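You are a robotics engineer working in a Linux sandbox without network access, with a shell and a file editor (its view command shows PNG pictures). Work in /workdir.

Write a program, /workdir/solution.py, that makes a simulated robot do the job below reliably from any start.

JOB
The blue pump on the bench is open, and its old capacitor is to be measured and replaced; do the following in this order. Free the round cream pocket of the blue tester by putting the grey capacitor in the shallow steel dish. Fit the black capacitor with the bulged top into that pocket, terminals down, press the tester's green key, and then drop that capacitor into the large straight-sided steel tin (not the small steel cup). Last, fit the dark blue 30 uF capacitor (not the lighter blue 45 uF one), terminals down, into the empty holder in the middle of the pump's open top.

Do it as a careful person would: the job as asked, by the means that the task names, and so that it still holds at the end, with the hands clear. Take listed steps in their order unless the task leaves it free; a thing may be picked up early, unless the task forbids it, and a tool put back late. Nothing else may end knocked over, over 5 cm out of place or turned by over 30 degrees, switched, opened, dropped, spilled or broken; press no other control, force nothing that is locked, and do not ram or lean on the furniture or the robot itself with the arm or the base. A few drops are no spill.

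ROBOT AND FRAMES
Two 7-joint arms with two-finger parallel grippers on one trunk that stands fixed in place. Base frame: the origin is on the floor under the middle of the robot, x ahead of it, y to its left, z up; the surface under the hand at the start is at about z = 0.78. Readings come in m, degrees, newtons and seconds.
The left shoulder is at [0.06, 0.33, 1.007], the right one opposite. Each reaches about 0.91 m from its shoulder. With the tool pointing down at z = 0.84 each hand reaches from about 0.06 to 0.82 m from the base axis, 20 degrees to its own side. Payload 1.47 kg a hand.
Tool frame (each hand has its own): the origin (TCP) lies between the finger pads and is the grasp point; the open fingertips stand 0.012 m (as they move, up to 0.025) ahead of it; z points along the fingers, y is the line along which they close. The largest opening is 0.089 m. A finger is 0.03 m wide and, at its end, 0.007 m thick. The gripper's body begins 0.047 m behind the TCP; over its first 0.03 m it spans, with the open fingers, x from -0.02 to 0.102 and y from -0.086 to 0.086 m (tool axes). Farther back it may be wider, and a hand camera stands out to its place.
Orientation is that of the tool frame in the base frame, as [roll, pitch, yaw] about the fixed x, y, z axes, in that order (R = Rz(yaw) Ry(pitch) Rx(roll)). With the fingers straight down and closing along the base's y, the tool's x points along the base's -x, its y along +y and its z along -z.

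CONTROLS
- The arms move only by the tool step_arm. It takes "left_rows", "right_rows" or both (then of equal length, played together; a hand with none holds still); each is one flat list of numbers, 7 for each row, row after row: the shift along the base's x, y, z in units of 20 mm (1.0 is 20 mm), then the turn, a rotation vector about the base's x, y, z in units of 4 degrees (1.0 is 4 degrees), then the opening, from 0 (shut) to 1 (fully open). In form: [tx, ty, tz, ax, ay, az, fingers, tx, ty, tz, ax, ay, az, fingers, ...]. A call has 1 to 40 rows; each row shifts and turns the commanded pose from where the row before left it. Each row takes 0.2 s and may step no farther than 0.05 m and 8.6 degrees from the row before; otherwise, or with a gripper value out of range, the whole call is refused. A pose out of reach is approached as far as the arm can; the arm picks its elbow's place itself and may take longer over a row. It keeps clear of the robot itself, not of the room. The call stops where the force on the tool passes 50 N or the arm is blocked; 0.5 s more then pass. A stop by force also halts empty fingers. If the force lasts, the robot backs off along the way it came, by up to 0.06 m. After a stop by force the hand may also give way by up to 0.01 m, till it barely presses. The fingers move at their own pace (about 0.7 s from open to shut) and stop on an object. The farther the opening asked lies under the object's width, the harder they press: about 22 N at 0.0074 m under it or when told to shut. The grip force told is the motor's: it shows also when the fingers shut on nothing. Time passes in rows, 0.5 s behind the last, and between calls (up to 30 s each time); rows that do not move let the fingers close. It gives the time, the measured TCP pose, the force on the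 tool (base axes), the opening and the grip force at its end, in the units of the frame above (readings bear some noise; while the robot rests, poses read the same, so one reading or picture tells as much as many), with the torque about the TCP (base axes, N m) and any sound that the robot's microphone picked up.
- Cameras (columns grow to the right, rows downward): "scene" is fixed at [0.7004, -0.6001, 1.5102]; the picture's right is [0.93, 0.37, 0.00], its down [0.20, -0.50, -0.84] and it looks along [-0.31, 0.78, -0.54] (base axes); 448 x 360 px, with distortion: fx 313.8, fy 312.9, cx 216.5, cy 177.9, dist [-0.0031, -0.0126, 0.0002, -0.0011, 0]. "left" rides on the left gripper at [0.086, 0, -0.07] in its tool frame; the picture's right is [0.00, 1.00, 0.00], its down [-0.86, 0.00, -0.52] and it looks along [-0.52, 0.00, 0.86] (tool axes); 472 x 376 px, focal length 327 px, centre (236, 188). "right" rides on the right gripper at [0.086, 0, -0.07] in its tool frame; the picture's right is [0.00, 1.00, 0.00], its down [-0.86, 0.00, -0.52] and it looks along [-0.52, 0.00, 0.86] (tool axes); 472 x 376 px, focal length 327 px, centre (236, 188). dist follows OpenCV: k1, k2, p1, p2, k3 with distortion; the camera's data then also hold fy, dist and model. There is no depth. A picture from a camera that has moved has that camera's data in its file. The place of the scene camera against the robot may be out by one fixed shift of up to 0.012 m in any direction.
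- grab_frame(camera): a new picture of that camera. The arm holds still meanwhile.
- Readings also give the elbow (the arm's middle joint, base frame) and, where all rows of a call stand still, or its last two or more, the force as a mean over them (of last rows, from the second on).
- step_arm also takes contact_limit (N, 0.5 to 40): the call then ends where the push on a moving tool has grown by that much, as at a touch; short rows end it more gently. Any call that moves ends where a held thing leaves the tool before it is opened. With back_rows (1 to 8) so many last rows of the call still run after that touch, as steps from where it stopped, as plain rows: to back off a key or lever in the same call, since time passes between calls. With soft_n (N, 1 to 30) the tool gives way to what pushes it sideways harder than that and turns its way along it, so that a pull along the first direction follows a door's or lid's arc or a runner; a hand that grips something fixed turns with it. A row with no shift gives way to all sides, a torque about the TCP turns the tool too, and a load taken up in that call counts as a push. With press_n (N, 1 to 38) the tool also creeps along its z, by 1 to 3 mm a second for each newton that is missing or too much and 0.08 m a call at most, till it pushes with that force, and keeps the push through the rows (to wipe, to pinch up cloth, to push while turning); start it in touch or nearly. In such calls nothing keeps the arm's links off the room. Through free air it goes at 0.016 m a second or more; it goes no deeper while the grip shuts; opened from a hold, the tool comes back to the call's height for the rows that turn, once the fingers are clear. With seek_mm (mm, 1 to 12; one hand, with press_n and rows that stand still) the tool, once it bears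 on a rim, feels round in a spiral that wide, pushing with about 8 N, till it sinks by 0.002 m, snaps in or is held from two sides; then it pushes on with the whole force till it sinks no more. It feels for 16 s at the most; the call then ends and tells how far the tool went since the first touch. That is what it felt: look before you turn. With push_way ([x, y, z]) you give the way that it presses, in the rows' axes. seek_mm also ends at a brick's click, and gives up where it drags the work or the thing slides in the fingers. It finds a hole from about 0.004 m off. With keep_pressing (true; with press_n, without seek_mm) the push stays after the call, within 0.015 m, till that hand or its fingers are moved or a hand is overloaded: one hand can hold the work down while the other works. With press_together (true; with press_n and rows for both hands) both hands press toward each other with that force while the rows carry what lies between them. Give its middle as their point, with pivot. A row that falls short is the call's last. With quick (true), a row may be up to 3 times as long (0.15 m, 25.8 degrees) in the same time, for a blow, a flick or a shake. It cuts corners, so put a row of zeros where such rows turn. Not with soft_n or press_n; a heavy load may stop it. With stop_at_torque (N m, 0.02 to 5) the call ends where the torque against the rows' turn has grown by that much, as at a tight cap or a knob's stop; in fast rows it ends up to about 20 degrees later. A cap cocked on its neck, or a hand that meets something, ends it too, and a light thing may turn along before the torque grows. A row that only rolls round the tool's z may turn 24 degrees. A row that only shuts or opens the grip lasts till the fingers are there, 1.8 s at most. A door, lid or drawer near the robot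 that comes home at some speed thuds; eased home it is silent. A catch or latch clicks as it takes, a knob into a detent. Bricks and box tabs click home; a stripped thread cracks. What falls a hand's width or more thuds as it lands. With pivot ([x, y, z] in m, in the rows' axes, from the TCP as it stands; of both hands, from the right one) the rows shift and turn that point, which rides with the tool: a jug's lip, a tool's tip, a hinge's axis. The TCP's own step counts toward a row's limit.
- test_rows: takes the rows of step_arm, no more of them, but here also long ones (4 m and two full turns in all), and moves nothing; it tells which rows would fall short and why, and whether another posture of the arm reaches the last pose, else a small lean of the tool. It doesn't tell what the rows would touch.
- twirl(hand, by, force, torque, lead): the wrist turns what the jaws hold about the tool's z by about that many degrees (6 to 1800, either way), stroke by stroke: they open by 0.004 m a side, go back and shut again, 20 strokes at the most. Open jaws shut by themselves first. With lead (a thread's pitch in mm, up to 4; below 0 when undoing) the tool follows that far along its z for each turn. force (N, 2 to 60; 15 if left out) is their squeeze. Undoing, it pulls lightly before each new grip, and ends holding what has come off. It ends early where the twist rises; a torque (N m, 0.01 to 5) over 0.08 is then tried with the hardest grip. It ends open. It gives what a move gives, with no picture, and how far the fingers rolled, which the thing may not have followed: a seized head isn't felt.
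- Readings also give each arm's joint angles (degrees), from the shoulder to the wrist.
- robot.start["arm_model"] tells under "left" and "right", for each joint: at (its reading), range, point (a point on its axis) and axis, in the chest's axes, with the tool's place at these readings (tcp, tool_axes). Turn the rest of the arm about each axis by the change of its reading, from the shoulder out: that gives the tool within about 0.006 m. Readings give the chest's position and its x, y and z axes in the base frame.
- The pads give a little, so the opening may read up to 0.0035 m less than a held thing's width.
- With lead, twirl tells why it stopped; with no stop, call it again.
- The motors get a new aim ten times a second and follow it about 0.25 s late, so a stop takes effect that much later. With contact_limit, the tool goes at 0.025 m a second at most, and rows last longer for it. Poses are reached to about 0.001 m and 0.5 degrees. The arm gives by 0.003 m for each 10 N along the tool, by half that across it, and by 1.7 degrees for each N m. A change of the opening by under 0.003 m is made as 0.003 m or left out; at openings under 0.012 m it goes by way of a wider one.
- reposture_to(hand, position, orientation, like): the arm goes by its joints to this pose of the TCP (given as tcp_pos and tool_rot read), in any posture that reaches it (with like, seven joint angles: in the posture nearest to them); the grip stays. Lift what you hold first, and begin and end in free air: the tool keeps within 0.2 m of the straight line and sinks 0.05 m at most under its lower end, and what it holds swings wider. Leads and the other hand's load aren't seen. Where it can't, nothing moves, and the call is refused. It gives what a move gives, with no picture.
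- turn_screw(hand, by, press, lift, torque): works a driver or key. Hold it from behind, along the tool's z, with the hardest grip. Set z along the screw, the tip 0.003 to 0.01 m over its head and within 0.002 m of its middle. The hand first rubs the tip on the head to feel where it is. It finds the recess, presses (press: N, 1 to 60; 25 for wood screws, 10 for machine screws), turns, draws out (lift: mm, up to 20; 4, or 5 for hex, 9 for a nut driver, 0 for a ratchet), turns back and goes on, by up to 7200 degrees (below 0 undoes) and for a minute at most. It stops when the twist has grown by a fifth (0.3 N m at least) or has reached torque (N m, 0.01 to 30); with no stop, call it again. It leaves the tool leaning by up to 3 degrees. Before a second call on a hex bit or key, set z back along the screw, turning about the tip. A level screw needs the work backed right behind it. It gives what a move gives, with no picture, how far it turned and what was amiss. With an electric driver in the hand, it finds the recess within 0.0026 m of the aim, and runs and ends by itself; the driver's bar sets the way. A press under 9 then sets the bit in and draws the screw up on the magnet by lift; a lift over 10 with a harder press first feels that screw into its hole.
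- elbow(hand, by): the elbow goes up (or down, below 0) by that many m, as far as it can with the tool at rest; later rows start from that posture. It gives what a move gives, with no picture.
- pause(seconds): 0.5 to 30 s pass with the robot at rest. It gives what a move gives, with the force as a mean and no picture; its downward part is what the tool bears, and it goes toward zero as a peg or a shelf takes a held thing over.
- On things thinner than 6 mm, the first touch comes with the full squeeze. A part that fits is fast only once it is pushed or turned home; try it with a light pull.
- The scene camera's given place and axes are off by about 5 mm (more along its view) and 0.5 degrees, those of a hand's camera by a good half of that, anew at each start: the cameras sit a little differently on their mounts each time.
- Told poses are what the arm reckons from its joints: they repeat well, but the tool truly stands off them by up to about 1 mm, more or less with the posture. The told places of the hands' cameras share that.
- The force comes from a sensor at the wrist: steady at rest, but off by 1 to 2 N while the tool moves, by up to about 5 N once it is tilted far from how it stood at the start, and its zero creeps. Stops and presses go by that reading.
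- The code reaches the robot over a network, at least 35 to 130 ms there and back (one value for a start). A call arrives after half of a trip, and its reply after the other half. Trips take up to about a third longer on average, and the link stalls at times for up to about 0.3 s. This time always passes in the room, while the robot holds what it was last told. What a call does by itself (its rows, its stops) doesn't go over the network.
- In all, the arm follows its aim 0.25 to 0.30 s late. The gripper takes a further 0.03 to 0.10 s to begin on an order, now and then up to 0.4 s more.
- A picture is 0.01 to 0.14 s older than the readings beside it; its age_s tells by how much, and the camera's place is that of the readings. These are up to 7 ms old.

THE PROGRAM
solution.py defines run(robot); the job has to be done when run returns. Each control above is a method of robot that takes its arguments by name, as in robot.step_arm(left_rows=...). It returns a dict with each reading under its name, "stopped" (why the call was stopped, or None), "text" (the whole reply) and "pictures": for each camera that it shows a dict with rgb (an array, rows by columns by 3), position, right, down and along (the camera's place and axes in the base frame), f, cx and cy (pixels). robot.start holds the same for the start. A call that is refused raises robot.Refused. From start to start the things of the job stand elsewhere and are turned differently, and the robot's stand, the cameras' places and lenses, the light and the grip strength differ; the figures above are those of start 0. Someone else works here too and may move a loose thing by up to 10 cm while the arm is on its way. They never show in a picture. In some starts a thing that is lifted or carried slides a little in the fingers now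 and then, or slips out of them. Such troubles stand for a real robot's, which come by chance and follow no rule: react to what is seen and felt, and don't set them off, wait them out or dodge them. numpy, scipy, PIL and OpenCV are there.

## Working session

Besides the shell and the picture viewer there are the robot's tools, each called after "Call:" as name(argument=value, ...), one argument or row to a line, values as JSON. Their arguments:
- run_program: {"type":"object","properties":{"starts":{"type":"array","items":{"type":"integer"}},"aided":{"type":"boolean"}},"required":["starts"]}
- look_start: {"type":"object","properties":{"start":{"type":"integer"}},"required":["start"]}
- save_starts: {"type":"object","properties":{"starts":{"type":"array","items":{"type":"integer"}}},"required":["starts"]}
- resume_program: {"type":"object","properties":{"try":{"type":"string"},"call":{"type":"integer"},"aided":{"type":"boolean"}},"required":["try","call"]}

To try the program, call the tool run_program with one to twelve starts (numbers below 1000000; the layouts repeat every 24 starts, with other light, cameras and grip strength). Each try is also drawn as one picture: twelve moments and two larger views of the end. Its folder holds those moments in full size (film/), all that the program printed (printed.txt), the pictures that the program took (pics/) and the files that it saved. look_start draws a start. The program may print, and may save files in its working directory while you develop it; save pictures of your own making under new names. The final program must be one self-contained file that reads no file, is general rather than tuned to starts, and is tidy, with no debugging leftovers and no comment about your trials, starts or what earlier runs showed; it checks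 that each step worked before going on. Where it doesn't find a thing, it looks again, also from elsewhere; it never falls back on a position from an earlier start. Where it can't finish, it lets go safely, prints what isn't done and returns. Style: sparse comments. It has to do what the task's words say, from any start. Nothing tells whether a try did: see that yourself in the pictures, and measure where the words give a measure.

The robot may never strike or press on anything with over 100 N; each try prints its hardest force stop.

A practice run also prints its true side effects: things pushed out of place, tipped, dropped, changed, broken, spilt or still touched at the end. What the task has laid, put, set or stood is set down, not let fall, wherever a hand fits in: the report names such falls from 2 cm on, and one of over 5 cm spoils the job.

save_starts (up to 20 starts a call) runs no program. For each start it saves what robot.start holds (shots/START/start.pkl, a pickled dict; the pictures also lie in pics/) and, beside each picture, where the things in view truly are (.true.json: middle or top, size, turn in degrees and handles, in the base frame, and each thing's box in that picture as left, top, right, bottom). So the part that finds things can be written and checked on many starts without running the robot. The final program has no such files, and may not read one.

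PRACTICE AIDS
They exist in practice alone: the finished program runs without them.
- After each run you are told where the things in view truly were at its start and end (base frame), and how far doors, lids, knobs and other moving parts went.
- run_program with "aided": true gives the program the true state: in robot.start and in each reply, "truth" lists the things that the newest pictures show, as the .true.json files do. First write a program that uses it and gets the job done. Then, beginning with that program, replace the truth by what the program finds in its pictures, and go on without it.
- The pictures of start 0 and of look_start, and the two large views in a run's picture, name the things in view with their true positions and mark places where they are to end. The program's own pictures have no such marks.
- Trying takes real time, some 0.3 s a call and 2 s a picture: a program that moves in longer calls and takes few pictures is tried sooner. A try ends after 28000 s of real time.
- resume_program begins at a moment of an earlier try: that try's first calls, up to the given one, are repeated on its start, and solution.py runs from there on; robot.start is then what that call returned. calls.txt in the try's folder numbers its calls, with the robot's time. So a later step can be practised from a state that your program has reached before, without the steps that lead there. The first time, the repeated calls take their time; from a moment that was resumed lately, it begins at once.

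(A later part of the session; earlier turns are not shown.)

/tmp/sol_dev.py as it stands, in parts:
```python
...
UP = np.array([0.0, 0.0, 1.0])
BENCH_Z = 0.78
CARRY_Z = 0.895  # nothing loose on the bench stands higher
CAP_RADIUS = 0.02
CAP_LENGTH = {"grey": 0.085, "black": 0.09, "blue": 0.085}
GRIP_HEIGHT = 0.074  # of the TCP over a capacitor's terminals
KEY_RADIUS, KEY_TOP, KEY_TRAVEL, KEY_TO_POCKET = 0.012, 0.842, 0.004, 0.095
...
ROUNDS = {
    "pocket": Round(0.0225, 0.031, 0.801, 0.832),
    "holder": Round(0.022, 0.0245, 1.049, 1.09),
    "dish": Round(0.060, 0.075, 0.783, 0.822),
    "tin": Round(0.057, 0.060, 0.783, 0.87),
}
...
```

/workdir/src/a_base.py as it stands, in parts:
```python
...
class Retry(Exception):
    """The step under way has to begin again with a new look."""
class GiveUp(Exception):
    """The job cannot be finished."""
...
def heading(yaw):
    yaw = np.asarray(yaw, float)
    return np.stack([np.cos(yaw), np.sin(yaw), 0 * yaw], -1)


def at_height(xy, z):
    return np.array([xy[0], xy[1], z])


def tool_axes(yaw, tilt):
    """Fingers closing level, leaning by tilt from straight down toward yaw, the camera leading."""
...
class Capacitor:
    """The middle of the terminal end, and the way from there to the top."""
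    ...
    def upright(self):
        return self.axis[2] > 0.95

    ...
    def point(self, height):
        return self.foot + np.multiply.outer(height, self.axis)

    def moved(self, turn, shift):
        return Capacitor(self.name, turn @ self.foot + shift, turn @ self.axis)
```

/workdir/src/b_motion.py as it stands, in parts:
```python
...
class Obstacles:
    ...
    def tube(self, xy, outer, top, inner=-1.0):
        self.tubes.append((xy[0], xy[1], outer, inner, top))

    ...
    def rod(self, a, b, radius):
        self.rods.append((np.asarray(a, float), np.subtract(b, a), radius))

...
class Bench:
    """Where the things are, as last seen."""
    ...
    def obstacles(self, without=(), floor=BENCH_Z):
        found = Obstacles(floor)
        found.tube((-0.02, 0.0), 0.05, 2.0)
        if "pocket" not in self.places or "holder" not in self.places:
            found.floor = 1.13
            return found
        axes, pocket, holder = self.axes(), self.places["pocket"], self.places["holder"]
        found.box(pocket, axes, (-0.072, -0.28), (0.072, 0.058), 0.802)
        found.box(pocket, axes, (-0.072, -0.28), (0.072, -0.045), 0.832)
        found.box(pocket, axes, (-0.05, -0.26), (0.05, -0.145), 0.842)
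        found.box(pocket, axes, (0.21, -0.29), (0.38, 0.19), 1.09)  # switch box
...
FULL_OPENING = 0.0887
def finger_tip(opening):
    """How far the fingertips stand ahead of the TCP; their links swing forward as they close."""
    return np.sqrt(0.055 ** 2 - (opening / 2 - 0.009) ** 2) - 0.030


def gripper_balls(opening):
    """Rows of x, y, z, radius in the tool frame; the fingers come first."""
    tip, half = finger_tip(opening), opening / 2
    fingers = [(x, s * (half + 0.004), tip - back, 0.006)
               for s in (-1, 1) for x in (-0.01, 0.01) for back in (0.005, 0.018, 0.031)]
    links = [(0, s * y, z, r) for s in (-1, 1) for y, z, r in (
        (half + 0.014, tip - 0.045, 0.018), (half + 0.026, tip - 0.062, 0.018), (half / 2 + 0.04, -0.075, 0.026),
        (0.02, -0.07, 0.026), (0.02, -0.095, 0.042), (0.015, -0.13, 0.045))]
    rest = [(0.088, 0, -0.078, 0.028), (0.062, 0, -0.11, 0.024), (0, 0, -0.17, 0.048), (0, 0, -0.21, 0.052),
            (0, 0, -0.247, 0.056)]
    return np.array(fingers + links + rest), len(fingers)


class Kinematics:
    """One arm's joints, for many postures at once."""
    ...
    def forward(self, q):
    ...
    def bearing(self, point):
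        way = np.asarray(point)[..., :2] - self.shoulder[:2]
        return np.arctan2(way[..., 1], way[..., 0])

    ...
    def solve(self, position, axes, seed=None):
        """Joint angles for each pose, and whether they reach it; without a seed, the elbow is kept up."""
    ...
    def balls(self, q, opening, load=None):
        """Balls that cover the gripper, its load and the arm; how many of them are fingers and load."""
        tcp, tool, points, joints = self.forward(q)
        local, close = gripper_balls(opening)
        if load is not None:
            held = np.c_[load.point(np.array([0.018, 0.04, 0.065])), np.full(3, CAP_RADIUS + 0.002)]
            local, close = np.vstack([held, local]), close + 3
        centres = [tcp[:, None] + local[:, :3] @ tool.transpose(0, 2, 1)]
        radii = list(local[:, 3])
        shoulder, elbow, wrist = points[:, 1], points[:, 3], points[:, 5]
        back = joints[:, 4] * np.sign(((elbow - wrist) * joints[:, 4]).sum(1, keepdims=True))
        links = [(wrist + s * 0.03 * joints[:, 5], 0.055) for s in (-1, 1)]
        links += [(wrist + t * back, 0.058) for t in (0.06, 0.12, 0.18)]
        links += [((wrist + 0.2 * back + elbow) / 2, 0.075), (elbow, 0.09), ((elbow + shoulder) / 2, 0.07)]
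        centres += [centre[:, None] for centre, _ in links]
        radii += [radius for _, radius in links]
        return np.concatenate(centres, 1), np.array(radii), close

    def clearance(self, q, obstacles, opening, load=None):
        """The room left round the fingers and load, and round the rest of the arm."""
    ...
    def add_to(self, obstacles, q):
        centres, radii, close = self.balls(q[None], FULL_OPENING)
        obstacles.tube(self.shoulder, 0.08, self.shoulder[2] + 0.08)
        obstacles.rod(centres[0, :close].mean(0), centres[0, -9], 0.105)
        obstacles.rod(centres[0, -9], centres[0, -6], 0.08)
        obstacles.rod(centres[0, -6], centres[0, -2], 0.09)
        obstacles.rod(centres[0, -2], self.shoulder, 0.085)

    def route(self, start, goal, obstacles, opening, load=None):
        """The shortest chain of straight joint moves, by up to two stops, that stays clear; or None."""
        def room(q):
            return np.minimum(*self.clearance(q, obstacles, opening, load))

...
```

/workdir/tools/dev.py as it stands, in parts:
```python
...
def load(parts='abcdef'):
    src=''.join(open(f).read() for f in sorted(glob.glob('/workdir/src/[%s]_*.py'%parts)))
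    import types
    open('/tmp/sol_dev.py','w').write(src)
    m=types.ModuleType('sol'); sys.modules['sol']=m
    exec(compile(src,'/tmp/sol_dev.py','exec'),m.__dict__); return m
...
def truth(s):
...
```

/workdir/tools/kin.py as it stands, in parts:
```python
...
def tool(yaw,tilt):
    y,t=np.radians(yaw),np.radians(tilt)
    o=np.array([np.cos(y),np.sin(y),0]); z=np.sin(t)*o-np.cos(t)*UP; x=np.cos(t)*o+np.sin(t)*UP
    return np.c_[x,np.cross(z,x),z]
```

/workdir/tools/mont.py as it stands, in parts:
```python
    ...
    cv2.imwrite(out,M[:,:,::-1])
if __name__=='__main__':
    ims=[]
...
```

View /workdir/v/e.png

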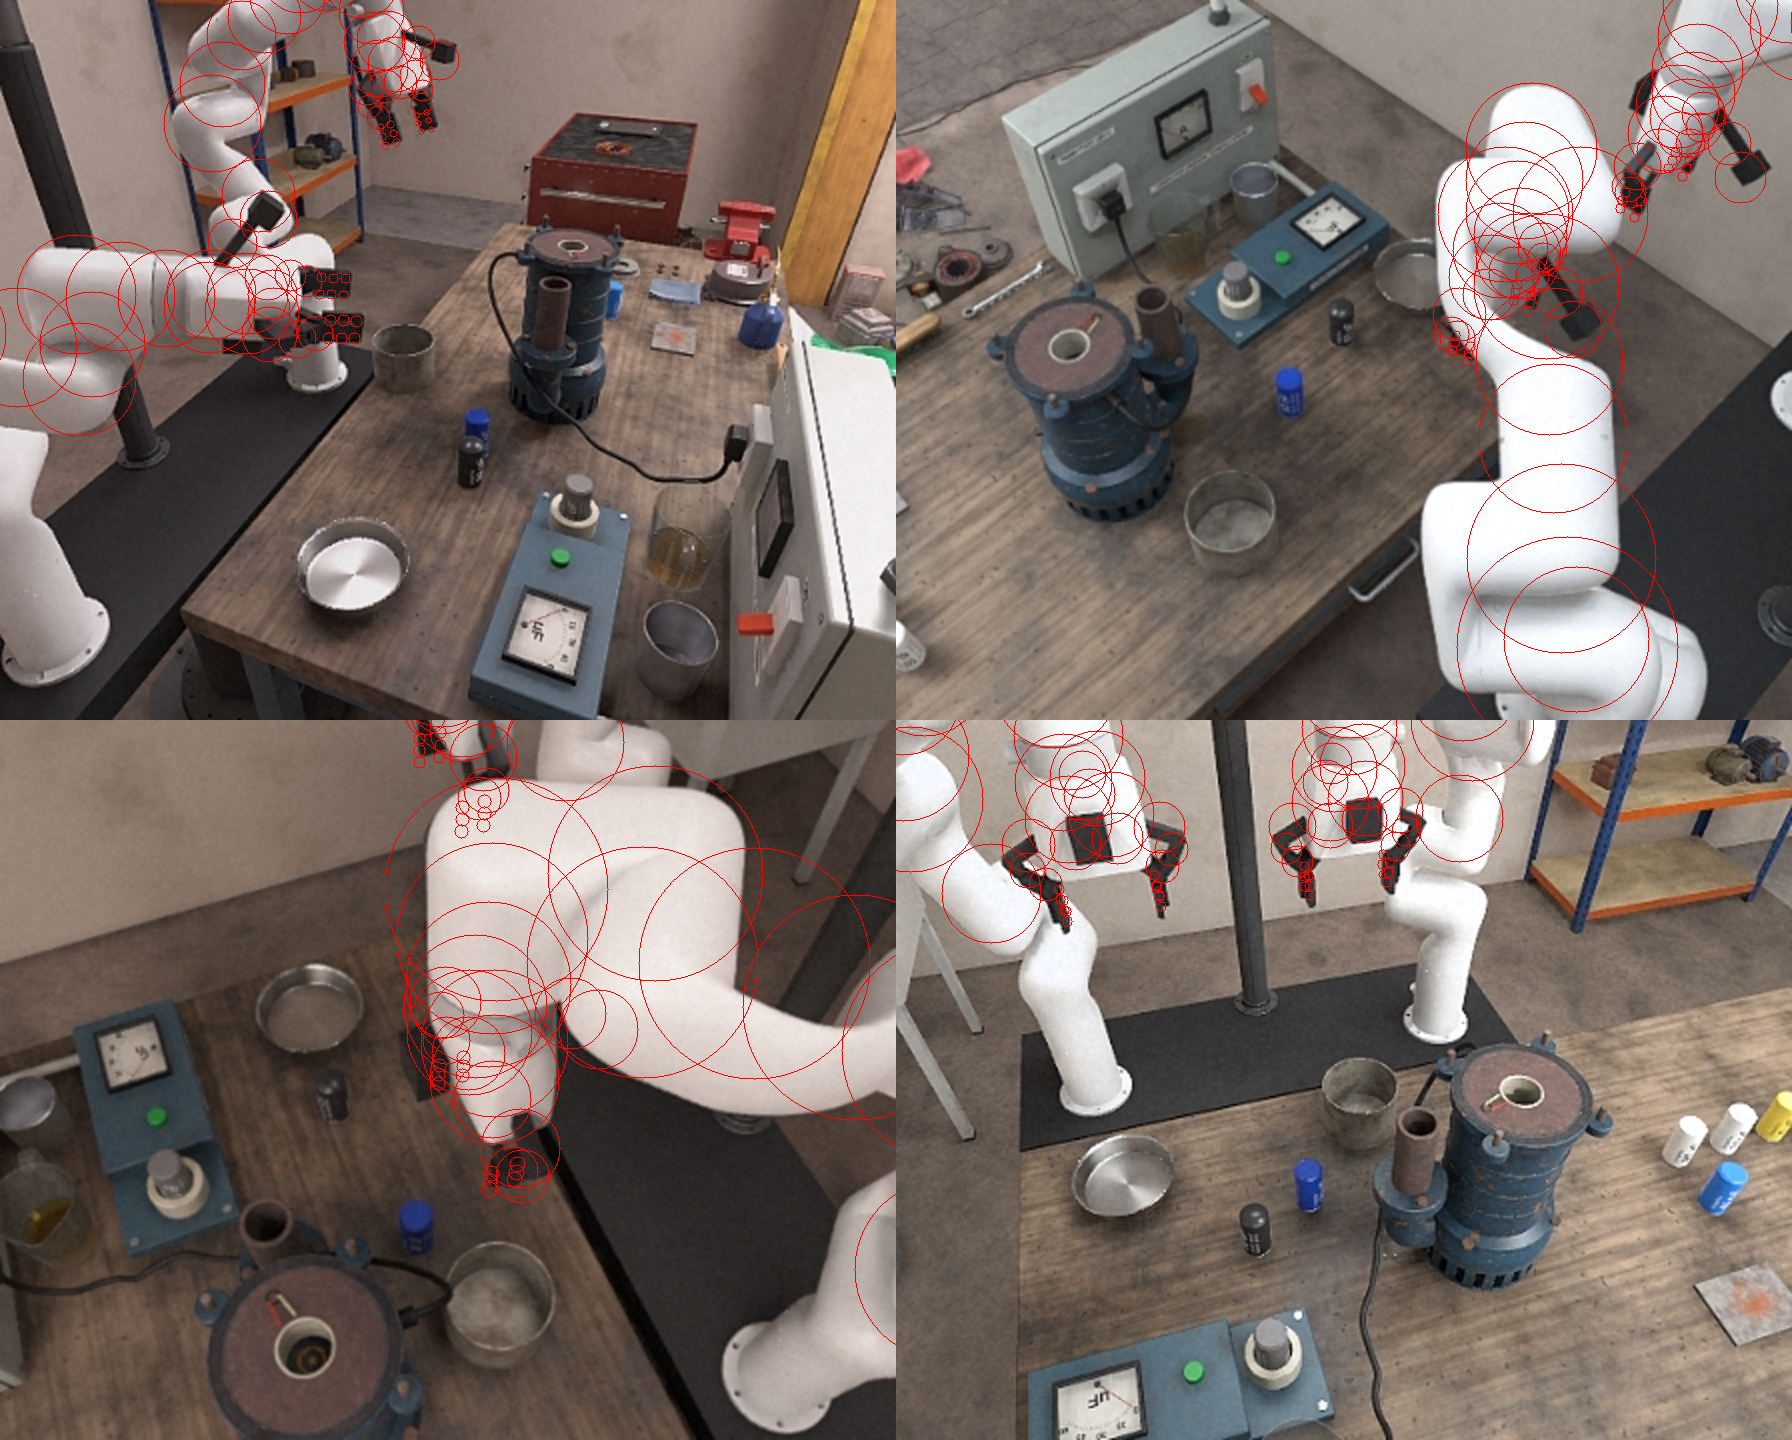

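```bash
cd /workdir; python3 - <<'E'
import re
s=open('src/b_motion.py').read()
s=s.replace("found.tube((-0.02, 0.0), 0.05, 2.0)","found.tube((-0.09, 0.0), 0.05, 2.0)  # the robot's mast")
s=s.replace("""        (0.02, -0.07, 0.026), (0.02, -0.095, 0.042)""","""        (0.015, -0.07, 0.026), (0.042, -0.068, 0.024), (0.02, -0.095, 0.042)""")
s=s.replace("""        links = [(wrist + s * 0.03 * joints[:, 5], 0.055) for s in (-1, 1)]
        links += [(wrist + t * back, 0.058) for t in (0.06, 0.12, 0.18)]
        links += [((wrist + 0.2 * back + elbow) / 2, 0.075), (elbow, 0.09), ((elbow + shoulder) / 2, 0.07)]
""","""        links = [(wrist + t * back + s * 0.045 * joints[:, 5], 0.055) for t in (0, 0.07) for s in (-1, 1)]
        links += [(wrist + 0.14 * back, 0.07), (wrist + 0.21 * back, 0.07), (wrist + 0.28 * back, 0.08)]
        links += [(elbow, 0.1), ((elbow + shoulder) / 2, 0.075)]
""")
s=s.replace("""        centres, radii, close = self.balls(q[None], FULL_OPENING)
        obstacles.tube(self.shoulder, 0.08, self.shoulder[2] + 0.08)
        obstacles.rod(centres[0, :close].mean(0), centres[0, -9], 0.105)
        obstacles.rod(centres[0, -9], centres[0, -6], 0.08)
        obstacles.rod(centres[0, -6], centres[0, -2], 0.09)
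        obstacles.rod(centres[0, -2], self.shoulder, 0.085)
""","""        (tcp,), (tool,), (points,), _ = self.forward(q[None])
        obstacles.tube(self.shoulder, 0.09, self.shoulder[2] + 0.08)
        obstacles.rod(tcp - 0.05 * tool[:, 2], tcp - 0.22 * tool[:, 2], 0.11)
        obstacles.rod(points[5], points[3], 0.11)
        obstacles.rod(points[3], self.shoulder, 0.1)
""")
open('src/b_motion.py','w').write(s)
E
cat > src/c_arm.py <<'E'

class Arm:
    """One arm of the real robot, and its latest readings."""

    def __init__(self, robot, hand):
        self.robot, self.hand = robot, hand
        self.model = Kinematics(robot.start, hand)
        self.load = None  # the held capacitor, in the tool frame
        self.asked = 1.0
        self.note(robot.start)

    def note(self, reply):
        self.tcp = np.array(reply[self.hand + "_tcp_pos"])
        self.axes = Rotation.from_euler("xyz", reply[self.hand + "_tool_rot"], degrees=True).as_matrix()
        self.q = np.radians(reply[self.hand + "_joint angles"])
        self.force = np.array(reply[self.hand + "_wrist_force"])
        self.opening = reply[self.hand + "_opening"]
        self.stopped = reply["stopped"]

    @property
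    def held(self):
        return self.load.moved(self.axes, self.tcp)

    def swing(self, q):
        """Move by the joints."""
        (tcp,), (axes,), _, _ = self.model.forward(q[None])
        turn = Rotation.from_matrix(axes).as_euler("xyz", degrees=True)
        self.note(self.robot.reposture_to(hand=self.hand, position=tcp.tolist(), orientation=turn.tolist(),
                                          like=np.degrees(q).tolist()))

    def move(self, tcp, axes=None, opening=None, pace=0.02, **options):
        """Move in a straight line, by at most pace metres a row."""
        if opening is not None:
            self.asked = min(opening / FULL_OPENING, 1.0)
        shift = tcp - self.tcp
        turn = np.zeros(3) if axes is None else Rotation.from_matrix(axes @ self.axes.T).as_rotvec(degrees=True)
        count = int(min(max(np.linalg.norm(shift) / pace, np.linalg.norm(turn) / 5) + 1, 40))
        row = [*(shift / 0.02 / count), *(turn / 4 / count), self.asked]
        self.note(self.robot.step_arm(**{self.hand + "_rows": [float(v) for v in row] * count}, **options))

    def grip(self, opening):
        self.asked = min(opening / FULL_OPENING, 1.0)
        self.note(self.robot.step_arm(**{self.hand + "_rows": [0, 0, 0, 0, 0, 0, self.asked] * 2}))

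E
cat > src/e_job.py <<'E'

# ------------------------------------------------------------------ the job

GRASP_OPENING = 0.066
LEVEL_VIEW = np.radians(31)  # the tilt at which the hand's camera looks straight down
TILTS = np.radians([31, 20, 10, 0, 40, 48, 55, 62, 70])
SWINGS = np.radians(np.arange(-135, 136, 15))


@dataclass
class Stance:
    """A way to hold the tool at one place."""
    cost: float
    yaw: float
    tilt: float

    @property
    def axes(self):
        return tool_axes(self.yaw, self.tilt)


def load_for(name, tilt):
    axis = np.array([np.sin(tilt), 0, -np.cos(tilt)])
    return Capacitor(name, -GRIP_HEIGHT * axis, axis)


def upright_axes(load, yaw):
    """The tool's axes that stand the load upright."""
    return tool_axes(yaw, np.arctan2(load.axis[0], -load.axis[2]))


def viewing_tcp(target, axes, distance):
    return target - axes @ (CAMERA_PLACE + distance * CAMERA_AXES[2])


class Job:
    def __init__(self, robot):
        self.robot = robot
        self.arms = [Arm(robot, "left"), Arm(robot, "right")]
        self.bench = Bench()
        self.eyes = Eyes(robot, self.bench)
        self.active = None
        self.done = []

    # ---- getting about

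    def other(self, arm):
        return self.arms[1 - self.arms.index(arm)]

    def rest_posture(self, arm):
        yaw = np.sign(arm.model.shoulder[1]) * np.radians(50)
        spot = at_height(arm.model.shoulder + 0.26 * heading(yaw), 1.3)
        return arm.model.solve(spot, tool_axes(yaw, np.radians(20)))[0][0]

    def obstacles(self, arm, without=(), floor=BENCH_Z, resting=True):
        found = self.bench.obstacles(without, floor)
        other = self.other(arm)
        other.model.add_to(found, self.rest_posture(other) if resting else other.q)
        return found

    def travel(self, arm, goal):
        """Take the arm to a posture, over everything loose and round everything tall."""
        without = [arm.load.name] if arm.load else []
        obstacles = self.obstacles(arm, without, CARRY_Z - 0.02, resting=False)
        stops = arm.model.route(arm.q, goal, obstacles, arm.opening, arm.load)
        if stops is None:
            raise Retry("no clear way")
        for stop in stops:
            start = arm.q
            count = int(np.abs(stop - start).max() / np.radians(75)) + 1
            for i in range(1, count + 1):
                try:
                    arm.swing(start + (stop - start) * i / count)
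                except self.robot.Refused as why:
                    raise Retry(f"move refused: {why}")
                self.check(arm)

    def travel_to(self, arm, tcp, axes):
        (q,), (reached,) = arm.model.solve(tcp, axes)
        if not reached:
            raise Retry("out of reach")
        self.travel(arm, q)

    def check(self, arm, may_stop=False):
        if arm.load and (arm.opening < 0.03 or "left the" in str(arm.stopped)):
            name, arm.load = arm.load.name, None
            raise Retry(f"the {name} capacitor slipped out")
        if arm.stopped and not may_stop:
            raise Retry(f"stopped: {arm.stopped}")

    def rest(self, arm):
        goal = self.rest_posture(arm)
        if np.abs(arm.q - goal).max() > 0.3:
            self.travel(arm, goal)

    def use(self, arm):
        self.rest(self.other(arm))
        self.active = arm

    # ---- planning

    def rate(self, arm, tcps, axes, obstacles, opening, load=None):
        """The cost of each candidate, given as the TCP places that it passes with one orientation."""
        count, passes = tcps.shape[:2]
        q, reached = arm.model.solve(tcps.reshape(-1, 3), np.repeat(axes, passes, 0))
        close, far = (room.reshape(count, passes).min(1) for room in arm.model.clearance(q, obstacles, opening, load))
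        q = q.reshape(count, passes, 7)
        slack = np.minimum(q - arm.model.limits[:, 0], arm.model.limits[:, 1] - q).min((1, 2))
        cost = (80 * np.maximum(0.035 - far, 0) + 60 * np.maximum(0.012 - close, 0) + 6 * np.maximum(0.3 - slack, 0)
                + 0.5 * np.abs(q[:, :, 4]).max(1) + 0.3 * np.abs(q[:, 0, 6]))
        steady = np.ptp(q, axis=1).max(1) < 1.2
        fits = reached.reshape(count, passes).all(1) & steady & (close > 0) & (far > 0.006) & (slack > 0.04)
        return np.where(fits, cost, np.inf)

    def stances(self, arm, spot, tilts, passes, obstacles, opening, name=None):
        """The best stance at a spot for each tilt; passes gives the TCP places for a stance."""
        best = []
        for tilt in tilts:
            options = [Stance(0, yaw, tilt) for yaw in arm.model.bearing(spot) + SWINGS]
            cost = self.rate(arm, np.array([passes(s) for s in options]), np.array([s.axes for s in options]),
                             obstacles, opening, name and load_for(name, tilt))
            best.append(replace(options[cost.argmin()], cost=cost.min()))
        return best

    def pick_passes(self, cap):
        grasp = cap.point(GRIP_HEIGHT)
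        lift = max(CARRY_Z + 0.005 - cap.foot[2], 0.06)
        return [grasp + t * lift * UP for t in (0, 0.3, 0.6, 1)]

    def pick_stances(self, arm, cap, tilts=TILTS):
        passes = self.pick_passes(cap)
        return self.stances(arm, cap.foot, tilts, lambda s: passes, self.obstacles(arm, [cap.name]), GRASP_OPENING)

    def put_passes(self, target, stance):
        """Where the TCP lets go, where it waits above, and where it looks from."""
        shape, spot = ROUNDS[target], self.bench.places[target]
        low = shape.floor + (0.03 if target == "tin" else 0.0)
        over = max(shape.rim + 0.014, CARRY_Z + 0.005)
        camera = stance.axes @ CAMERA_PLACE
        ahead, above = camera @ heading(stance.yaw), camera[2] + GRIP_HEIGHT
        depth = above + over - shape.rim
        hidden = max(ahead + (CAP_RADIUS - ahead) * depth / (above - h) for h in (0, 0.085))
        look = at_height(spot, over) - (hidden + 0.037) * heading(stance.yaw)
        feet = [at_height(spot, low), at_height(spot, (low + over) / 2), at_height(spot, over), look]
        return np.array(feet) + GRIP_HEIGHT * UP

    def put_stances(self, arm, name, target, tilts=TILTS):
        return self.stances(arm, self.bench.places[target], tilts, lambda s: self.put_passes(target, s),
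                            self.obstacles(arm, [name]), GRASP_OPENING)

    def plan_transfer(self, cap, target):
        plans = []
        for arm in self.arms:
            for pick, put in zip(self.pick_stances(arm, cap), self.put_stances(arm, cap.name, target)):
                cost = pick.cost + put.cost + 1.5 * abs(pick.tilt - LEVEL_VIEW) + 0.3 * (arm is not self.active)
                plans.append((cost, arm, pick))
        cost, arm, pick = min(plans, key=lambda plan: plan[0])
        return (arm, pick) if np.isfinite(cost) else (None, None)

    # ---- looking

    def look_at(self, arm, target, stance, distance):
        """Bring the camera to bear on a point, as nearly as can be in the given stance."""
        options = [(stance.yaw, stance.tilt, distance)]
        options += [(yaw, tilt, d) for d in distance * np.array([1, 0.8, 1.3, 1.7]) for tilt in TILTS
                    for yaw in (stance.yaw, arm.model.bearing(target))]
        axes = np.array([tool_axes(yaw, tilt) for yaw, tilt, _ in options])
        tcps = np.array([viewing_tcp(target, a, d) for a, (_, _, d) in zip(axes, options)])
        cost = self.rate(arm, tcps[:, None], axes, self.obstacles(arm, floor=CARRY_Z - 0.02), FULL_OPENING)
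        cost += [3 * abs(yaw - stance.yaw) + 4 * abs(tilt - stance.tilt) + 3 * abs(np.log(d / distance))
                 for yaw, tilt, d in options]
        if not np.isfinite(cost.min()):
            raise Retry("no place to look from")
        self.travel_to(arm, tcps[cost.argmin()], axes[cost.argmin()])
        if arm.opening < FULL_OPENING - 0.003:
            arm.grip(FULL_OPENING)
        return self.eyes.look(arm)

    # ---- handling

    def pick(self, arm, name, stance):
        cap = self.bench.capacitors[name]
        self.use(arm)
        view = self.look_at(arm, cap.point(cap.length), stance, 0.26)
        cap = self.recheck(view, cap, 0.02)
        grasp, _, _, above = self.pick_passes(cap)
        self.travel_to(arm, above - 0.02 * UP, stance.axes)
        cap = self.recheck(self.eyes.look(arm), cap, 0.01)
        grasp = cap.point(GRIP_HEIGHT)
        arm.move(grasp + 0.05 * UP, stance.axes, GRASP_OPENING)
        arm.move(grasp, stance.axes, contact_limit=6)
        self.check(arm)
        cap = self.recheck(self.eyes.look(arm), cap, 0.004)
        arm.grip(0)
        if not 0.034 < arm.opening < 0.044:
            raise Retry("the grasp missed")
        arm.load = load_for(name, stance.tilt)
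        del self.bench.capacitors[name]
        self.eyes.in_hand(self.eyes.look(arm), arm)
        arm.move(arm.tcp + 0.035 * UP, pace=0.01)
        self.check(arm)
        arm.move(at_height(arm.tcp, above[2]))
        self.check(arm)

    def recheck(self, view, cap, tolerance):
        seen = self.eyes.find_capacitor(view, cap.name)
        if seen is None or np.linalg.norm(seen.middle - cap.middle) > tolerance:
            raise Retry(f"the {cap.name} capacitor is not where it was")
        return seen

    def put(self, arm, target):
        name, shape = arm.load.name, ROUNDS[target]
        tilt = np.arctan2(arm.load.axis[0], -arm.load.axis[2])
        stance, = self.put_stances(arm, name, target, [tilt])
        self.travel_to(arm, self.put_passes(target, stance)[-1], stance.axes)
        view = self.eyes.look(arm)
        self.eyes.in_hand(view, arm)
        self.eyes.find_round(view, target)
        spot = self.bench.places[target]
        axes = upright_axes(arm.load, stance.yaw)
        offset = -axes @ arm.load.foot
        arm.move(at_height(spot, arm.held.foot[2]) + offset, axes)
        self.check(arm)
        view = self.eyes.look(arm)
        self.eyes.in_hand(view, arm)
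        self.eyes.find_round(view, target)
        spot = self.bench.places[target]
        offset = -axes @ arm.load.foot
        arm.move(at_height(spot, shape.rim + 0.012) + offset, axes)
        arm.move(at_height(spot, shape.rim + 0.006) + offset, axes)
        self.check(arm)
        self.eyes.in_hand(self.eyes.look(arm), arm)
        low = shape.floor + (0.03 if target == "tin" else -0.004)
        arm.move(at_height(spot, low) + offset, axes, contact_limit=5)
        self.check(arm, may_stop=True)
        self.eyes.look(arm)
        self.bench.capacitors[name] = arm.held
        arm.load = None
        arm.grip(GRASP_OPENING)
        arm.move(self.put_passes(target, stance)[2])
        self.eyes.look(arm)

    def transfer(self, name, target):
        arm, stance = self.plan_transfer(self.bench.capacitors[name], target)
        if arm is None:
            raise GiveUp("no grasp reaches both places")
        self.pick(arm, name, stance)
        self.put(arm, target)

    def press_key(self):
        def passes(stance):
            tip = np.array([-0.014 * (stance.tilt > 0.05), 0, finger_tip(0)])
            touch = at_height(self.bench.places["key"], KEY_TOP) - stance.axes @ tip
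            return [touch - KEY_TRAVEL * UP, touch + 0.02 * UP, touch + 0.06 * UP]

        options = [(s.cost + abs(s.tilt - 0.3) + (arm is not self.active), arm, s) for arm in self.arms
                   for s in self.stances(arm, self.bench.places["key"], TILTS, passes, self.obstacles(arm), 0)]
        cost, arm, stance = min(options, key=lambda option: option[0])
        self.use(arm)
        self.look_at(arm, at_height(self.bench.places["key"], KEY_TOP), stance, 0.22)
        down, near, above = passes(stance)
        arm.grip(0)
        self.travel_to(arm, above, stance.axes)
        arm.move(near - 0.01 * UP, stance.axes)
        for limit in (2, 4, 6, 8):
            arm.move(down - 0.004 * UP, contact_limit=limit, pace=0.002)
            self.eyes.look(arm)
        arm.move(above)
        self.eyes.look(arm)

    def work(self):
        self.eyes.survey()
        for arm in self.arms:
            middle = (self.bench.places["pocket"] + self.bench.places["tin"]) / 2
            self.use(arm)
            self.look_at(arm, at_height(middle, 0.8), Stance(0, arm.model.bearing(middle), LEVEL_VIEW), 0.58)
        self.transfer("grey", "dish")
        self.transfer("black", "pocket")
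        self.press_key()
        self.transfer("black", "tin")
        self.transfer("blue", "holder")
        self.rest(self.active)


def run(robot):
    Job(robot).work()
E
cat > tools/aided_eyes.py <<'E'

CAMERA_PLACE = np.array([0.086, 0, -0.07])
CAMERA_AXES = np.array([[0, 1, 0], [-0.8557, 0, -0.5175], [-0.5175, 0, 0.8557]])
NAMES={'grey':'grey used capacitor','black':'bulged capacitor','blue':'new dark blue thirty microfarad capacitor','dish':'nut dish','tin':'scrap tin','pocket':'pocket of the capacitor tester','key':'green test key'}
class Eyes:
    def __init__(s,robot,bench): s.robot,s.bench=robot,bench; s.T={}; s.take(robot.start)
    def take(s,r):
        for t in r['truth']['things'] if isinstance(r['truth'],dict) else r['truth']: s.T[t['name']]=t
    def cap(s,n):
        t=s.T[NAMES[n]]; return Capacitor(n,np.array(t['centre'][:2]+[t['foot_top_z'][0]]),UP)
    def survey(s):
        for n in ('dish','tin','pocket','key'): s.find_round(None,n)
        s.bench.places['holder']=s.bench.places['pocket']+np.array([-.1,.325])@s.bench.axes()
        for n in CAP_LENGTH: s.bench.capacitors[n]=s.cap(n)
    def look(s,arm):
        r=s.robot.grab_frame(camera=arm.hand); s.take(r); return r
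    def find_capacitor(s,view,n):
        s.bench.capacitors[n]=s.cap(n); return s.bench.capacitors[n]
    def find_round(s,view,n):
        if n in NAMES:
            t=s.T[NAMES[n]]; s.bench.places[n]=np.array((t.get('centre') or t['top'])[:2])
    def in_hand(s,view,arm):
        t=s.T[NAMES[arm.load.name]]
        print('   in hand',(np.array(t['centre'])-arm.held.middle).round(4),t.get('tilt'))
E
cat > tools/logger.py <<'E'


import pickle, sys
class Logged:
    def __init__(s,robot):
        s.r=robot; s.start=robot.start; s.Refused=robot.Refused; s.log=[('start',{},robot.start,[])]; s.n=0
    def __getattr__(s,name):
        f=getattr(s.r,name)
        def call(**kw):
            fr=sys._getframe(1); st=[]
            while fr and len(st)<7:
                if fr.f_code.co_name in('run','_run'): break
                st.append(fr.f_code.co_name); fr=fr.f_back
            s.n+=1
            try: r=f(**kw)
            except s.Refused as e:
                print(s.n,name,'REFUSED',e); raise
            s.log.append((name,kw,r,st))
            h=kw.get('hand') or kw.get('camera') or ('left' if 'left_rows' in kw else 'right')
            if h+'_tcp_pos' in r:
                extra={k:v for k,v in r.items() if not k.startswith(('left','right','chest')) and k not in('stopped','time_s','text','pictures','truth')}
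                print(s.n,r['time_s'],'/'.join(st[2::-1]),h[0],r[h+'_tcp_pos'],r[h+'_tool_rot'],'F',r[h+'_wrist_force'],'o',r[h+'_opening'],r[h+'_grip_force'],r['stopped'] or '',extra or '')
            else: print(s.n,name,'/'.join(st[2::-1]),h,'#%d'%(len(s.log)-1))
            return r
        return call
_run=run
def run(robot):
    L=Logged(robot)
    try: _run(L)
    except Exception:
        import traceback; traceback.print_exc(file=sys.stdout)
    finally: pickle.dump(L.log,open('log.pkl','wb'))
E
cat > tools/plan_test.py <<'E'
import sys,time; sys.path.insert(0,'tools')
from dev import *
S=load('abcde')
class Fake:
    class Refused(Exception): pass
    def __init__(s,st): s.start=st
def setup(s):
    st=start(s); st['truth']=[]; P=truth(s)
    J=S.Job(Fake(st))
    for n in ('dish','tin','pocket','key','holder'): J.bench.places[n]=P[n]
    for n in S.CAP_LENGTH: J.bench.capacitors[n]=S.Capacitor(n,S.at_height(P[n],.801 if n=='grey' else .78),S.UP)
    return J,P
if __name__=='__main__':
  for s in range(24):
    J,P=setup(s); out=[]; t=time.time()
    for n,tg in (('grey','dish'),('black','pocket'),('black','tin'),('blue','holder')):
        cap=J.bench.capacitors[n]
        arm,pk=J.plan_transfer(cap,tg)
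        if arm is None: out.append('NONE')
        else:
            put,=J.put_stances(arm,n,tg,[pk.tilt]); J.active=arm
            out.append(f"{arm.hand[0]} t{np.degrees(pk.tilt):.0f} y{np.degrees(pk.yaw-arm.model.bearing(cap.foot)):4.0f} c{pk.cost:.1f} y{np.degrees(put.yaw-arm.model.bearing(P[tg])):4.0f} c{put.cost:.1f}")
        J.bench.capacitors[n]=S.Capacitor(n,S.at_height(P[tg],S.ROUNDS[tg].floor),S.UP)
    print(s,' | '.join(out),round(time.time()-t,1))
E
cp tools/aided_eyes.py src/d_eyes.py; python3 tools/plan_test.py
```

```text
0 r t20 y   0 c0.0 y   0 c0.2 | r t20 y  30 c0.4 y   0 c0.0 | r t20 y   0 c0.0 y  30 c1.2 | l t20 y  15 c1.3 y   0 c0.1 7.9
1 l t31 y  45 c0.6 y   0 c0.0 | l t31 y   0 c0.2 y  45 c0.6 | r t31 y   0 c0.0 y   0 c1.1 | r t31 y   0 c0.0 y   0 c0.8 6.7
2 l t31 y   0 c0.0 y   0 c0.0 | l t31 y   0 c0.0 y   0 c0.0 | l t20 y   0 c0.0 y   0 c0.9 | l t31 y   0 c0.5 y -15 c0.4 6.3
3 l t31 y   0 c0.0 y   0 c0.0 | l t31 y   0 c0.0 y   0 c0.0 | l t10 y   0 c0.0 y   0 c1.1 | l t10 y -30 c0.3 y -15 c0.1 7.3
4 r t48 y   0 c0.0 y 120 c1.0 | r t48 y   0 c0.0 y   0 c0.0 | r t48 y   0 c0.0 y   0 c1.5 | l t31 y   0 c0.0 y   0 c0.2 7.2
5 l t31 y  45 c0.6 y   0 c0.0 | l t31 y   0 c0.0 y  45 c0.6 | r t31 y   0 c0.0 y   0 c1.5 | l t0 y -60 c0.3 y   0 c0.0 7.3
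6 l t31 y   0 c0.0 y   0 c0.0 | l t31 y   0 c0.0 y   0 c0.0 | l t10 y   0 c0.0 y  30 c1.2 | l t20 y   0 c0.0 y   0 c0.2 6.5
7 l t31 y   0 c0.0 y   0 c0.0 | l t20 y   0 c0.0 y   0 c0.0 | l t10 y   0 c0.0 y   0 c0.8 | l t20 y   0 c0.0 y -15 c0.2 6.2
8 l t31 y   0 c0.0 y   0 c0.0 | l t31 y   0 c0.0 y   0 c0.0 | l t10 y   0 c0.0 y   0 c0.9 | l t10 y   0 c0.0 y -15 c0.1 5.6
9 r t31 y   0 c0.0 y   0 c0.0 | r t31 y   0 c0.0 y   0 c0.0 | r t31 y   0 c0.0 y -30 c1.6 | r t48 y   0 c0.0 y   0 c0.9 5.6
10 r t10 y   0 c0.0 y   0 c0.0 | r t10 y -15 c0.1 y   0 c0.0 | r t31 y   0 c0.0 y   0 c1.1 | l t20 y   0 c0.1 y   0 c0.1 5.8
11 r t31 y   0 c0.0 y   0 c0.0 | r t20 y   0 c0.2 y   0 c0.0 | r t20 y   0 c0.0 y -30 c1.3 | r t31 y   0 c0.6 y -30 c0.7 6.1
12 r t31 y   0 c0.0 y   0 c0.0 | r t20 y -15 c0.3 y   0 c0.0 | r t31 y   0 c0.0 y   0 c1.1 | l t20 y   0 c0.0 y   0 c0.1 6.2
13 r t31 y   0 c0.0 y   0 c0.0 | r t20 y   0 c0.0 y   0 c0.0 | r t10 y   0 c0.0 y   0 c1.1 | r t31 y   0 c0.0 y -15 c0.5 6.1
14 r t31 y   0 c0.0 y   0 c0.0 | r t20 y   0 c0.0 y   0 c0.0 | r t31 y   0 c0.0 y   0 c1.1 | l t20 y   0 c0.0 y   0 c0.1 5.9
15 r t20 y   0 c0.0 y   0 c0.0 | r t31 y   0 c0.0 y   0 c0.0 | r t31 y   0 c0.0 y   0 c1.1 | l t20 y   0 c0.0 y  15 c0.2 9.0
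16 r t0 y   0 c0.3 y   0 c0.0 | r t31 y -90 c0.9 y   0 c0.0 | r t31 y   0 c0.0 y   0 c1.1 | r t55 y   0 c0.3 y   0 c2.1 5.9
17 r t31 y   0 c0.0 y   0 c0.0 | r t31 y   0 c0.0 y   0 c0.0 | r t31 y   0 c0.0 y   0 c1.1 | l t10 y   0 c0.0 y   0 c0.0 6.5
18 r t31 y   0 c0.0 y   0 c0.1 | r t20 y -30 c0.5 y   0 c0.0 | r t31 y   0 c0.0 y   0 c1.1 | l t31 y   0 c0.0 y   0 c0.3 5.7
19 r t31 y   0 c0.0 y   0 c0.1 | r t31 y   0 c0.0 y   0 c0.0 | r t31 y   0 c0.0 y   0 c1.1 | l t31 y   0 c0.0 y  15 c0.3 5.6
20 r t31 y   0 c0.0 y   0 c0.0 | r t31 y   0 c0.0 y   0 c0.0 | r t10 y   0 c0.0 y   0 c0.8 | r t40 y   0 c2.1 y   0 c0.9 7.8
21 r t31 y   0 c0.0 y 120 c1.0 | r t20 y  15 c0.3 y   0 c0.0 | r t31 y   0 c0.0 y   0 c1.1 | r t55 y   0 c0.5 y   0 c1.5 5.8
22 l t31 y   0 c0.0 y   0 c0.0 | l t31 y   0 c0.0 y   0 c0.0 | l t31 y   0 c0.0 y -45 c2.0 | l t31 y   0 c0.0 y -15 c0.4 5.7
23 r t31 y   0 c0.0 y   0 c0.3 | r t31 y   0 c0.0 y   0 c0.0 | r t31 y   0 c0.0 y   0 c1.1 | r t48 y   0 c0.0 y   0 c0.7 5.9
```

```bash
cd /workdir; cat src/[a-e]_*.py tools/logger.py > solution.py
```

```text
(no output)
```

Call:
run_program(
  starts=[0,4],
  aided=true,
)

```text
start 0: the program ran to its end; ended at 150 s after 127 calls; force stops 0; side effects: none; picture: runs/004_start0/film.png
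truly, at the start (base frame, m): grey used capacitor middle [0.65, 0.065, 0.843], turned -90.0 degrees; nut dish middle [0.393, -0.124, 0.801], turned -157.0 degrees; bulged capacitor middle [0.477, 0.111, 0.825], turned -15.0 degrees; pocket of the capacitor tester top [0.65, 0.065, 0.801], turned -90.0 degrees; green test key middle [0.65, -0.03, 0.836], slid to -0.0 (shut 0.0, open 0.004); scrap tin middle [0.257, 0.345, 0.825], turned 114.0 degrees; new dark blue thirty microfarad capacitor middle [0.464, 0.181, 0.822], turned 154.0 degrees; blue pump cord middle [0.596, 0.241, 0.923]; blue submersible pump middle [0.548, 0.351, 0.947], turned -90.0 degrees
truly, at the end (base frame, m): grey used capacitor middle [0.394, -0.124, 0.836], turned -92.0 degrees; nut dish middle [0.393, -0.124, 0.801], turned -157.0 degrees; bulged capacitor middle [0.252, 0.341, 0.829], turned 7.0 degrees; pocket of the capacitor tester top [0.65, 0.065, 0.801], turned -90.0 degrees; green test key middle [0.65, -0.03, 0.836], slid to -0.0 (shut 0.0, open 0.004); scrap tin middle [0.257, 0.345, 0.825], turned 114.0 degrees; new dark blue thirty microfarad capacitor middle [0.55, 0.391, 1.091], turned 167.0 degrees
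truly, parts that move: green test key slides from 0 (shut) to 4 (open) mm: -0 at the start, -0 to -0 on the way, -0 at the end; orange breaker lever turns from -32 (shut) to 32 (open) degrees: -32 at the start, -32 to -32 on the way, -32 at the end; right bench drawer slides from 0 (shut) to 330 (open) mm: 0 at the start, 0 to 0 on the way, 0 at the end
eft #104
105 125.2 travel_to/travel/swing l [0.4637, 0.1809, 0.9538] [-180.0, -20.1, -5.3] F [-0.2, 0.0, 0.5] o 0.0887 0.1  
106 grab_frame transfer/pick/look left #106
107 126.5 transfer/pick/move l [0.4641, 0.1808, 0.9036] [-179.9, -19.9, -5.2] F [-0.1, -0.2, 0.2] o 0.0661 0.0  
108 129.0 transfer/pick/move l [0.4642, 0.1813, 0.8548] [-179.9, -19.9, -5.2] F [-0.3, -0.2, 0.5] o 0.0661 0.1  
109 grab_frame transfer/pick/look left #109
110 130.5 transfer/pick/grip l [0.4642, 0.181, 0.8546] [179.8, -20.0, -5.1] F [-0.5, 0.3, 0.4] o 0.04 22.2  
111 grab_frame transfer/pick/look left #111
   in hand [-0.0002  0.0001 -0.0001] 0
112 131.9 transfer/pick/move l [0.4642, 0.1812, 0.8902] [179.7, -20.0, -5.1] F [-0.5, -0.1, -0.8] o 0.04 21.9  
113 133.5 transfer/pick/move l [0.464, 0.1812, 0.9744] [179.7, -20.0, -5.1] F [-0.3, -0.3, -0.7] o 0.04 22.0  
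114 136.7 travel_to/travel/swing l [0.3302, 0.3288, 1.2297] [179.8, -19.8, 0.0] F [0.0, -0.2, -1.0] o 0.04 22.4  
115 138.8 travel_to/travel/swing l [0.496, 0.383, 1.1784] [-180.0, -20.0, 7.1] F [-0.3, -0.2, -0.6] o 0.04 21.9  
116 grab_frame transfer/put/look left #116
   in hand [ 0.      0.     -0.0009] 0
117 140.2 transfer/put/move l [0.55, 0.3902, 1.1786] [-179.9, -19.9, 7.1] F [-0.3, 0.0, -0.7] o 0.04 21.8  
118 grab_frame transfer/put/look left #118
   in hand [ 0.0001 -0.0002 -0.0011] 0
119 141.8 transfer/put/move l [0.55, 0.3905, 1.1751] [-179.9, -20.0, 6.6] F [-0.3, 0.2, -0.6] o 0.04 21.9  
120 142.6 transfer/put/move l [0.5503, 0.3892, 1.1708] [180.0, -20.0, 7.1] F [-0.2, 0.0, -0.6] o 0.04 21.5  
121 grab_frame transfer/put/look left #121
   in hand [-0.0003 -0.0002 -0.0003] 0
122 145.6 transfer/put/move l [0.55, 0.3906, 1.1237] [180.0, -20.3, 7.1] F [0.0, -0.2, 0.0] o 0.04 22.1 stopped in row 3 (left hand): the force on the tool changed by as much as was asked; the commanded pose now lies on the row's line, as far along as the tool got {'stopped in row 3 (left hand)': "the force on the tool changed by as much as was asked; the commanded pose now lies on the row's line, as far along as the tool got"}
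123 grab_frame transfer/put/look left #123
124 147.1 transfer/put/grip l [0.55, 0.3906, 1.1237] [180.0, -20.3, 7.1] F [-0.2, -0.3, 0.4] o 0.0661 0.1  
125 148.3 transfer/put/move l [0.5501, 0.3892, 1.1778] [179.9, -20.1, 7.1] F [0.1, -0.1, 0.4] o 0.0661 0.1  
126 grab_frame transfer/put/look left #126
127 149.9 rest/travel/swing l [0.2266, 0.5289, 1.2999] [-180.0, -20.2, 49.8] F [-0.1, -0.2, 0.3] o 0.0661 0.1

start 4: the program ran to its end; ended at 156 s after 127 calls; force stops 0; side effects: none; picture: runs/004_start4/film.png
truly, at the start (base frame, m): grey used capacitor middle [0.85, -0.035, 0.843], turned -90.0 degrees; nut dish middle [0.524, -0.199, 0.801], turned 116.0 degrees; bulged capacitor middle [0.633, -0.024, 0.825], turned 35.0 degrees; pocket of the capacitor tester top [0.85, -0.035, 0.801], turned -90.0 degrees; green test key middle [0.85, -0.13, 0.836], slid to -0.0 (shut 0.0, open 0.004); scrap tin middle [0.464, 0.341, 0.825], turned 167.0 degrees; new dark blue thirty microfarad capacitor middle [0.524, 0.125, 0.822], turned 65.0 degrees
truly, at the end (base frame, m): grey used capacitor middle [0.524, -0.2, 0.836], turned 25.0 degrees; nut dish middle [0.524, -0.199, 0.801], turned 116.0 degrees; bulged capacitor middle [0.464, 0.341, 0.829], turned 69.0 degrees; pocket of the capacitor tester top [0.85, -0.035, 0.801], turned -90.0 degrees; green test key middle [0.85, -0.13, 0.836], slid to -0.0 (shut 0.0, open 0.004); scrap tin middle [0.464, 0.341, 0.825], turned 167.0 degrees; new dark blue thirty microfarad capacitor middle [0.75, 0.29, 1.091], turned 86.0 degrees
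truly, parts that move: green test key slides from 0 (shut) to 4 (open) mm: -0 at the start, -0 to -0 on the way, -0 at the end; blue pump impeller turns from 0 (shut) to 360 (open) degrees: 0 at the start, 0 to 0 on the way, 0 at the end
48, -0.2868, 1.2093] [179.4, -34.0, 4.6] F [-0.3, -0.6, 0.4] o 0.0664 0.1  
102 128.3 rest/travel/swing r [0.2267, -0.5287, 1.3007] [-179.9, -20.4, -49.9] F [-0.2, -0.4, 0.2] o 0.0664 0.0  
103 130.8 travel_to/travel/swing l [0.4898, 0.1399, 1.0206] [179.9, -31.0, -24.0] F [0.7, 1.0, 1.3] o 0.0888 0.1  
104 grab_frame pick/look_at/look left #104
105 132.0 travel_to/travel/swing l [0.524, 0.1247, 0.954] [180.0, -30.9, -24.0] F [0.3, 1.2, 1.2] o 0.0888 0.0  
106 grab_frame transfer/pick/look left #106
107 133.3 transfer/pick/move l [0.5239, 0.1251, 0.9038] [180.0, -31.0, -24.0] F [0.6, 0.9, 1.2] o 0.066 0.0  
108 136.0 transfer/pick/move l [0.524, 0.1253, 0.8538] [180.0, -31.0, -23.4] F [0.2, 1.1, 1.3] o 0.066 0.1  
109 grab_frame transfer/pick/look left #109
110 137.8 transfer/pick/grip l [0.524, 0.1252, 0.8541] [180.0, -31.0, -23.5] F [0.3, 1.0, 1.0] o 0.04 28.3  
111 grab_frame transfer/pick/look left #111
   in hand [ 0.     -0.0002  0.0004] 0
112 139.4 transfer/pick/move l [0.5239, 0.125, 0.8892] [180.0, -31.0, -23.5] F [0.5, 0.9, -0.1] o 0.04 28.0  
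113 141.0 transfer/pick/move l [0.5239, 0.1254, 0.9743] [180.0, -31.0, -23.5] F [0.3, 0.9, -0.4] o 0.04 28.1  
114 143.4 travel_to/travel/swing l [0.6094, 0.21, 1.2297] [179.8, -30.8, -12.4] F [0.5, 1.1, -0.4] o 0.04 27.9  
115 144.5 travel_to/travel/swing l [0.6949, 0.2935, 1.1771] [-180.0, -30.7, -3.2] F [0.2, 1.1, 0.1] o 0.04 27.6  
116 grab_frame transfer/put/look left #116
   in hand [ 0.0003  0.0005 -0.0016] 0
117 145.8 transfer/put/move l [0.7493, 0.2894, 1.1781] [179.9, -31.5, -3.3] F [0.0, 1.1, 0.2] o 0.04 27.8  
118 grab_frame transfer/put/look left #118
   in hand [ 0.0004  0.0007 -0.0016] 0
119 146.8 transfer/put/move l [0.7505, 0.2899, 1.176] [180.0, -30.8, -3.3] F [0.2, 1.1, -0.2] o 0.04 27.8  
120 147.6 transfer/put/move l [0.7502, 0.2911, 1.1697] [180.0, -30.8, -3.3] F [-0.1, 1.1, -0.3] o 0.04 28.4  
121 grab_frame transfer/put/look left #121
   in hand [-0.0001 -0.0001 -0.0002] 0
122 150.4 transfer/put/move l [0.7498, 0.2893, 1.1228] [-179.7, -31.4, -3.5] F [0.0, 1.1, 4.1] o 0.04 28.0  
123 grab_frame transfer/put/look left #123
124 151.9 transfer/put/grip l [0.7491, 0.289, 1.1192] [-179.9, -31.1, -3.7] F [-0.1, 1.0, 0.9] o 0.066 0.1  
125 153.1 transfer/put/move l [0.7506, 0.2903, 1.1779] [-179.9, -31.1, -3.7] F [0.0, 1.0, 0.8] o 0.066 0.0  
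126 grab_frame transfer/put/look left #126
127 156.1 rest/travel/swing l [0.2276, 0.53, 1.2994] [179.8, -19.8, 49.9] F [-0.2, 0.5, 0.5] o 0.066 0.0
```

```bash
cd /workdir; ls runs
```

```text
003_start0
004_start0
004_start4
```

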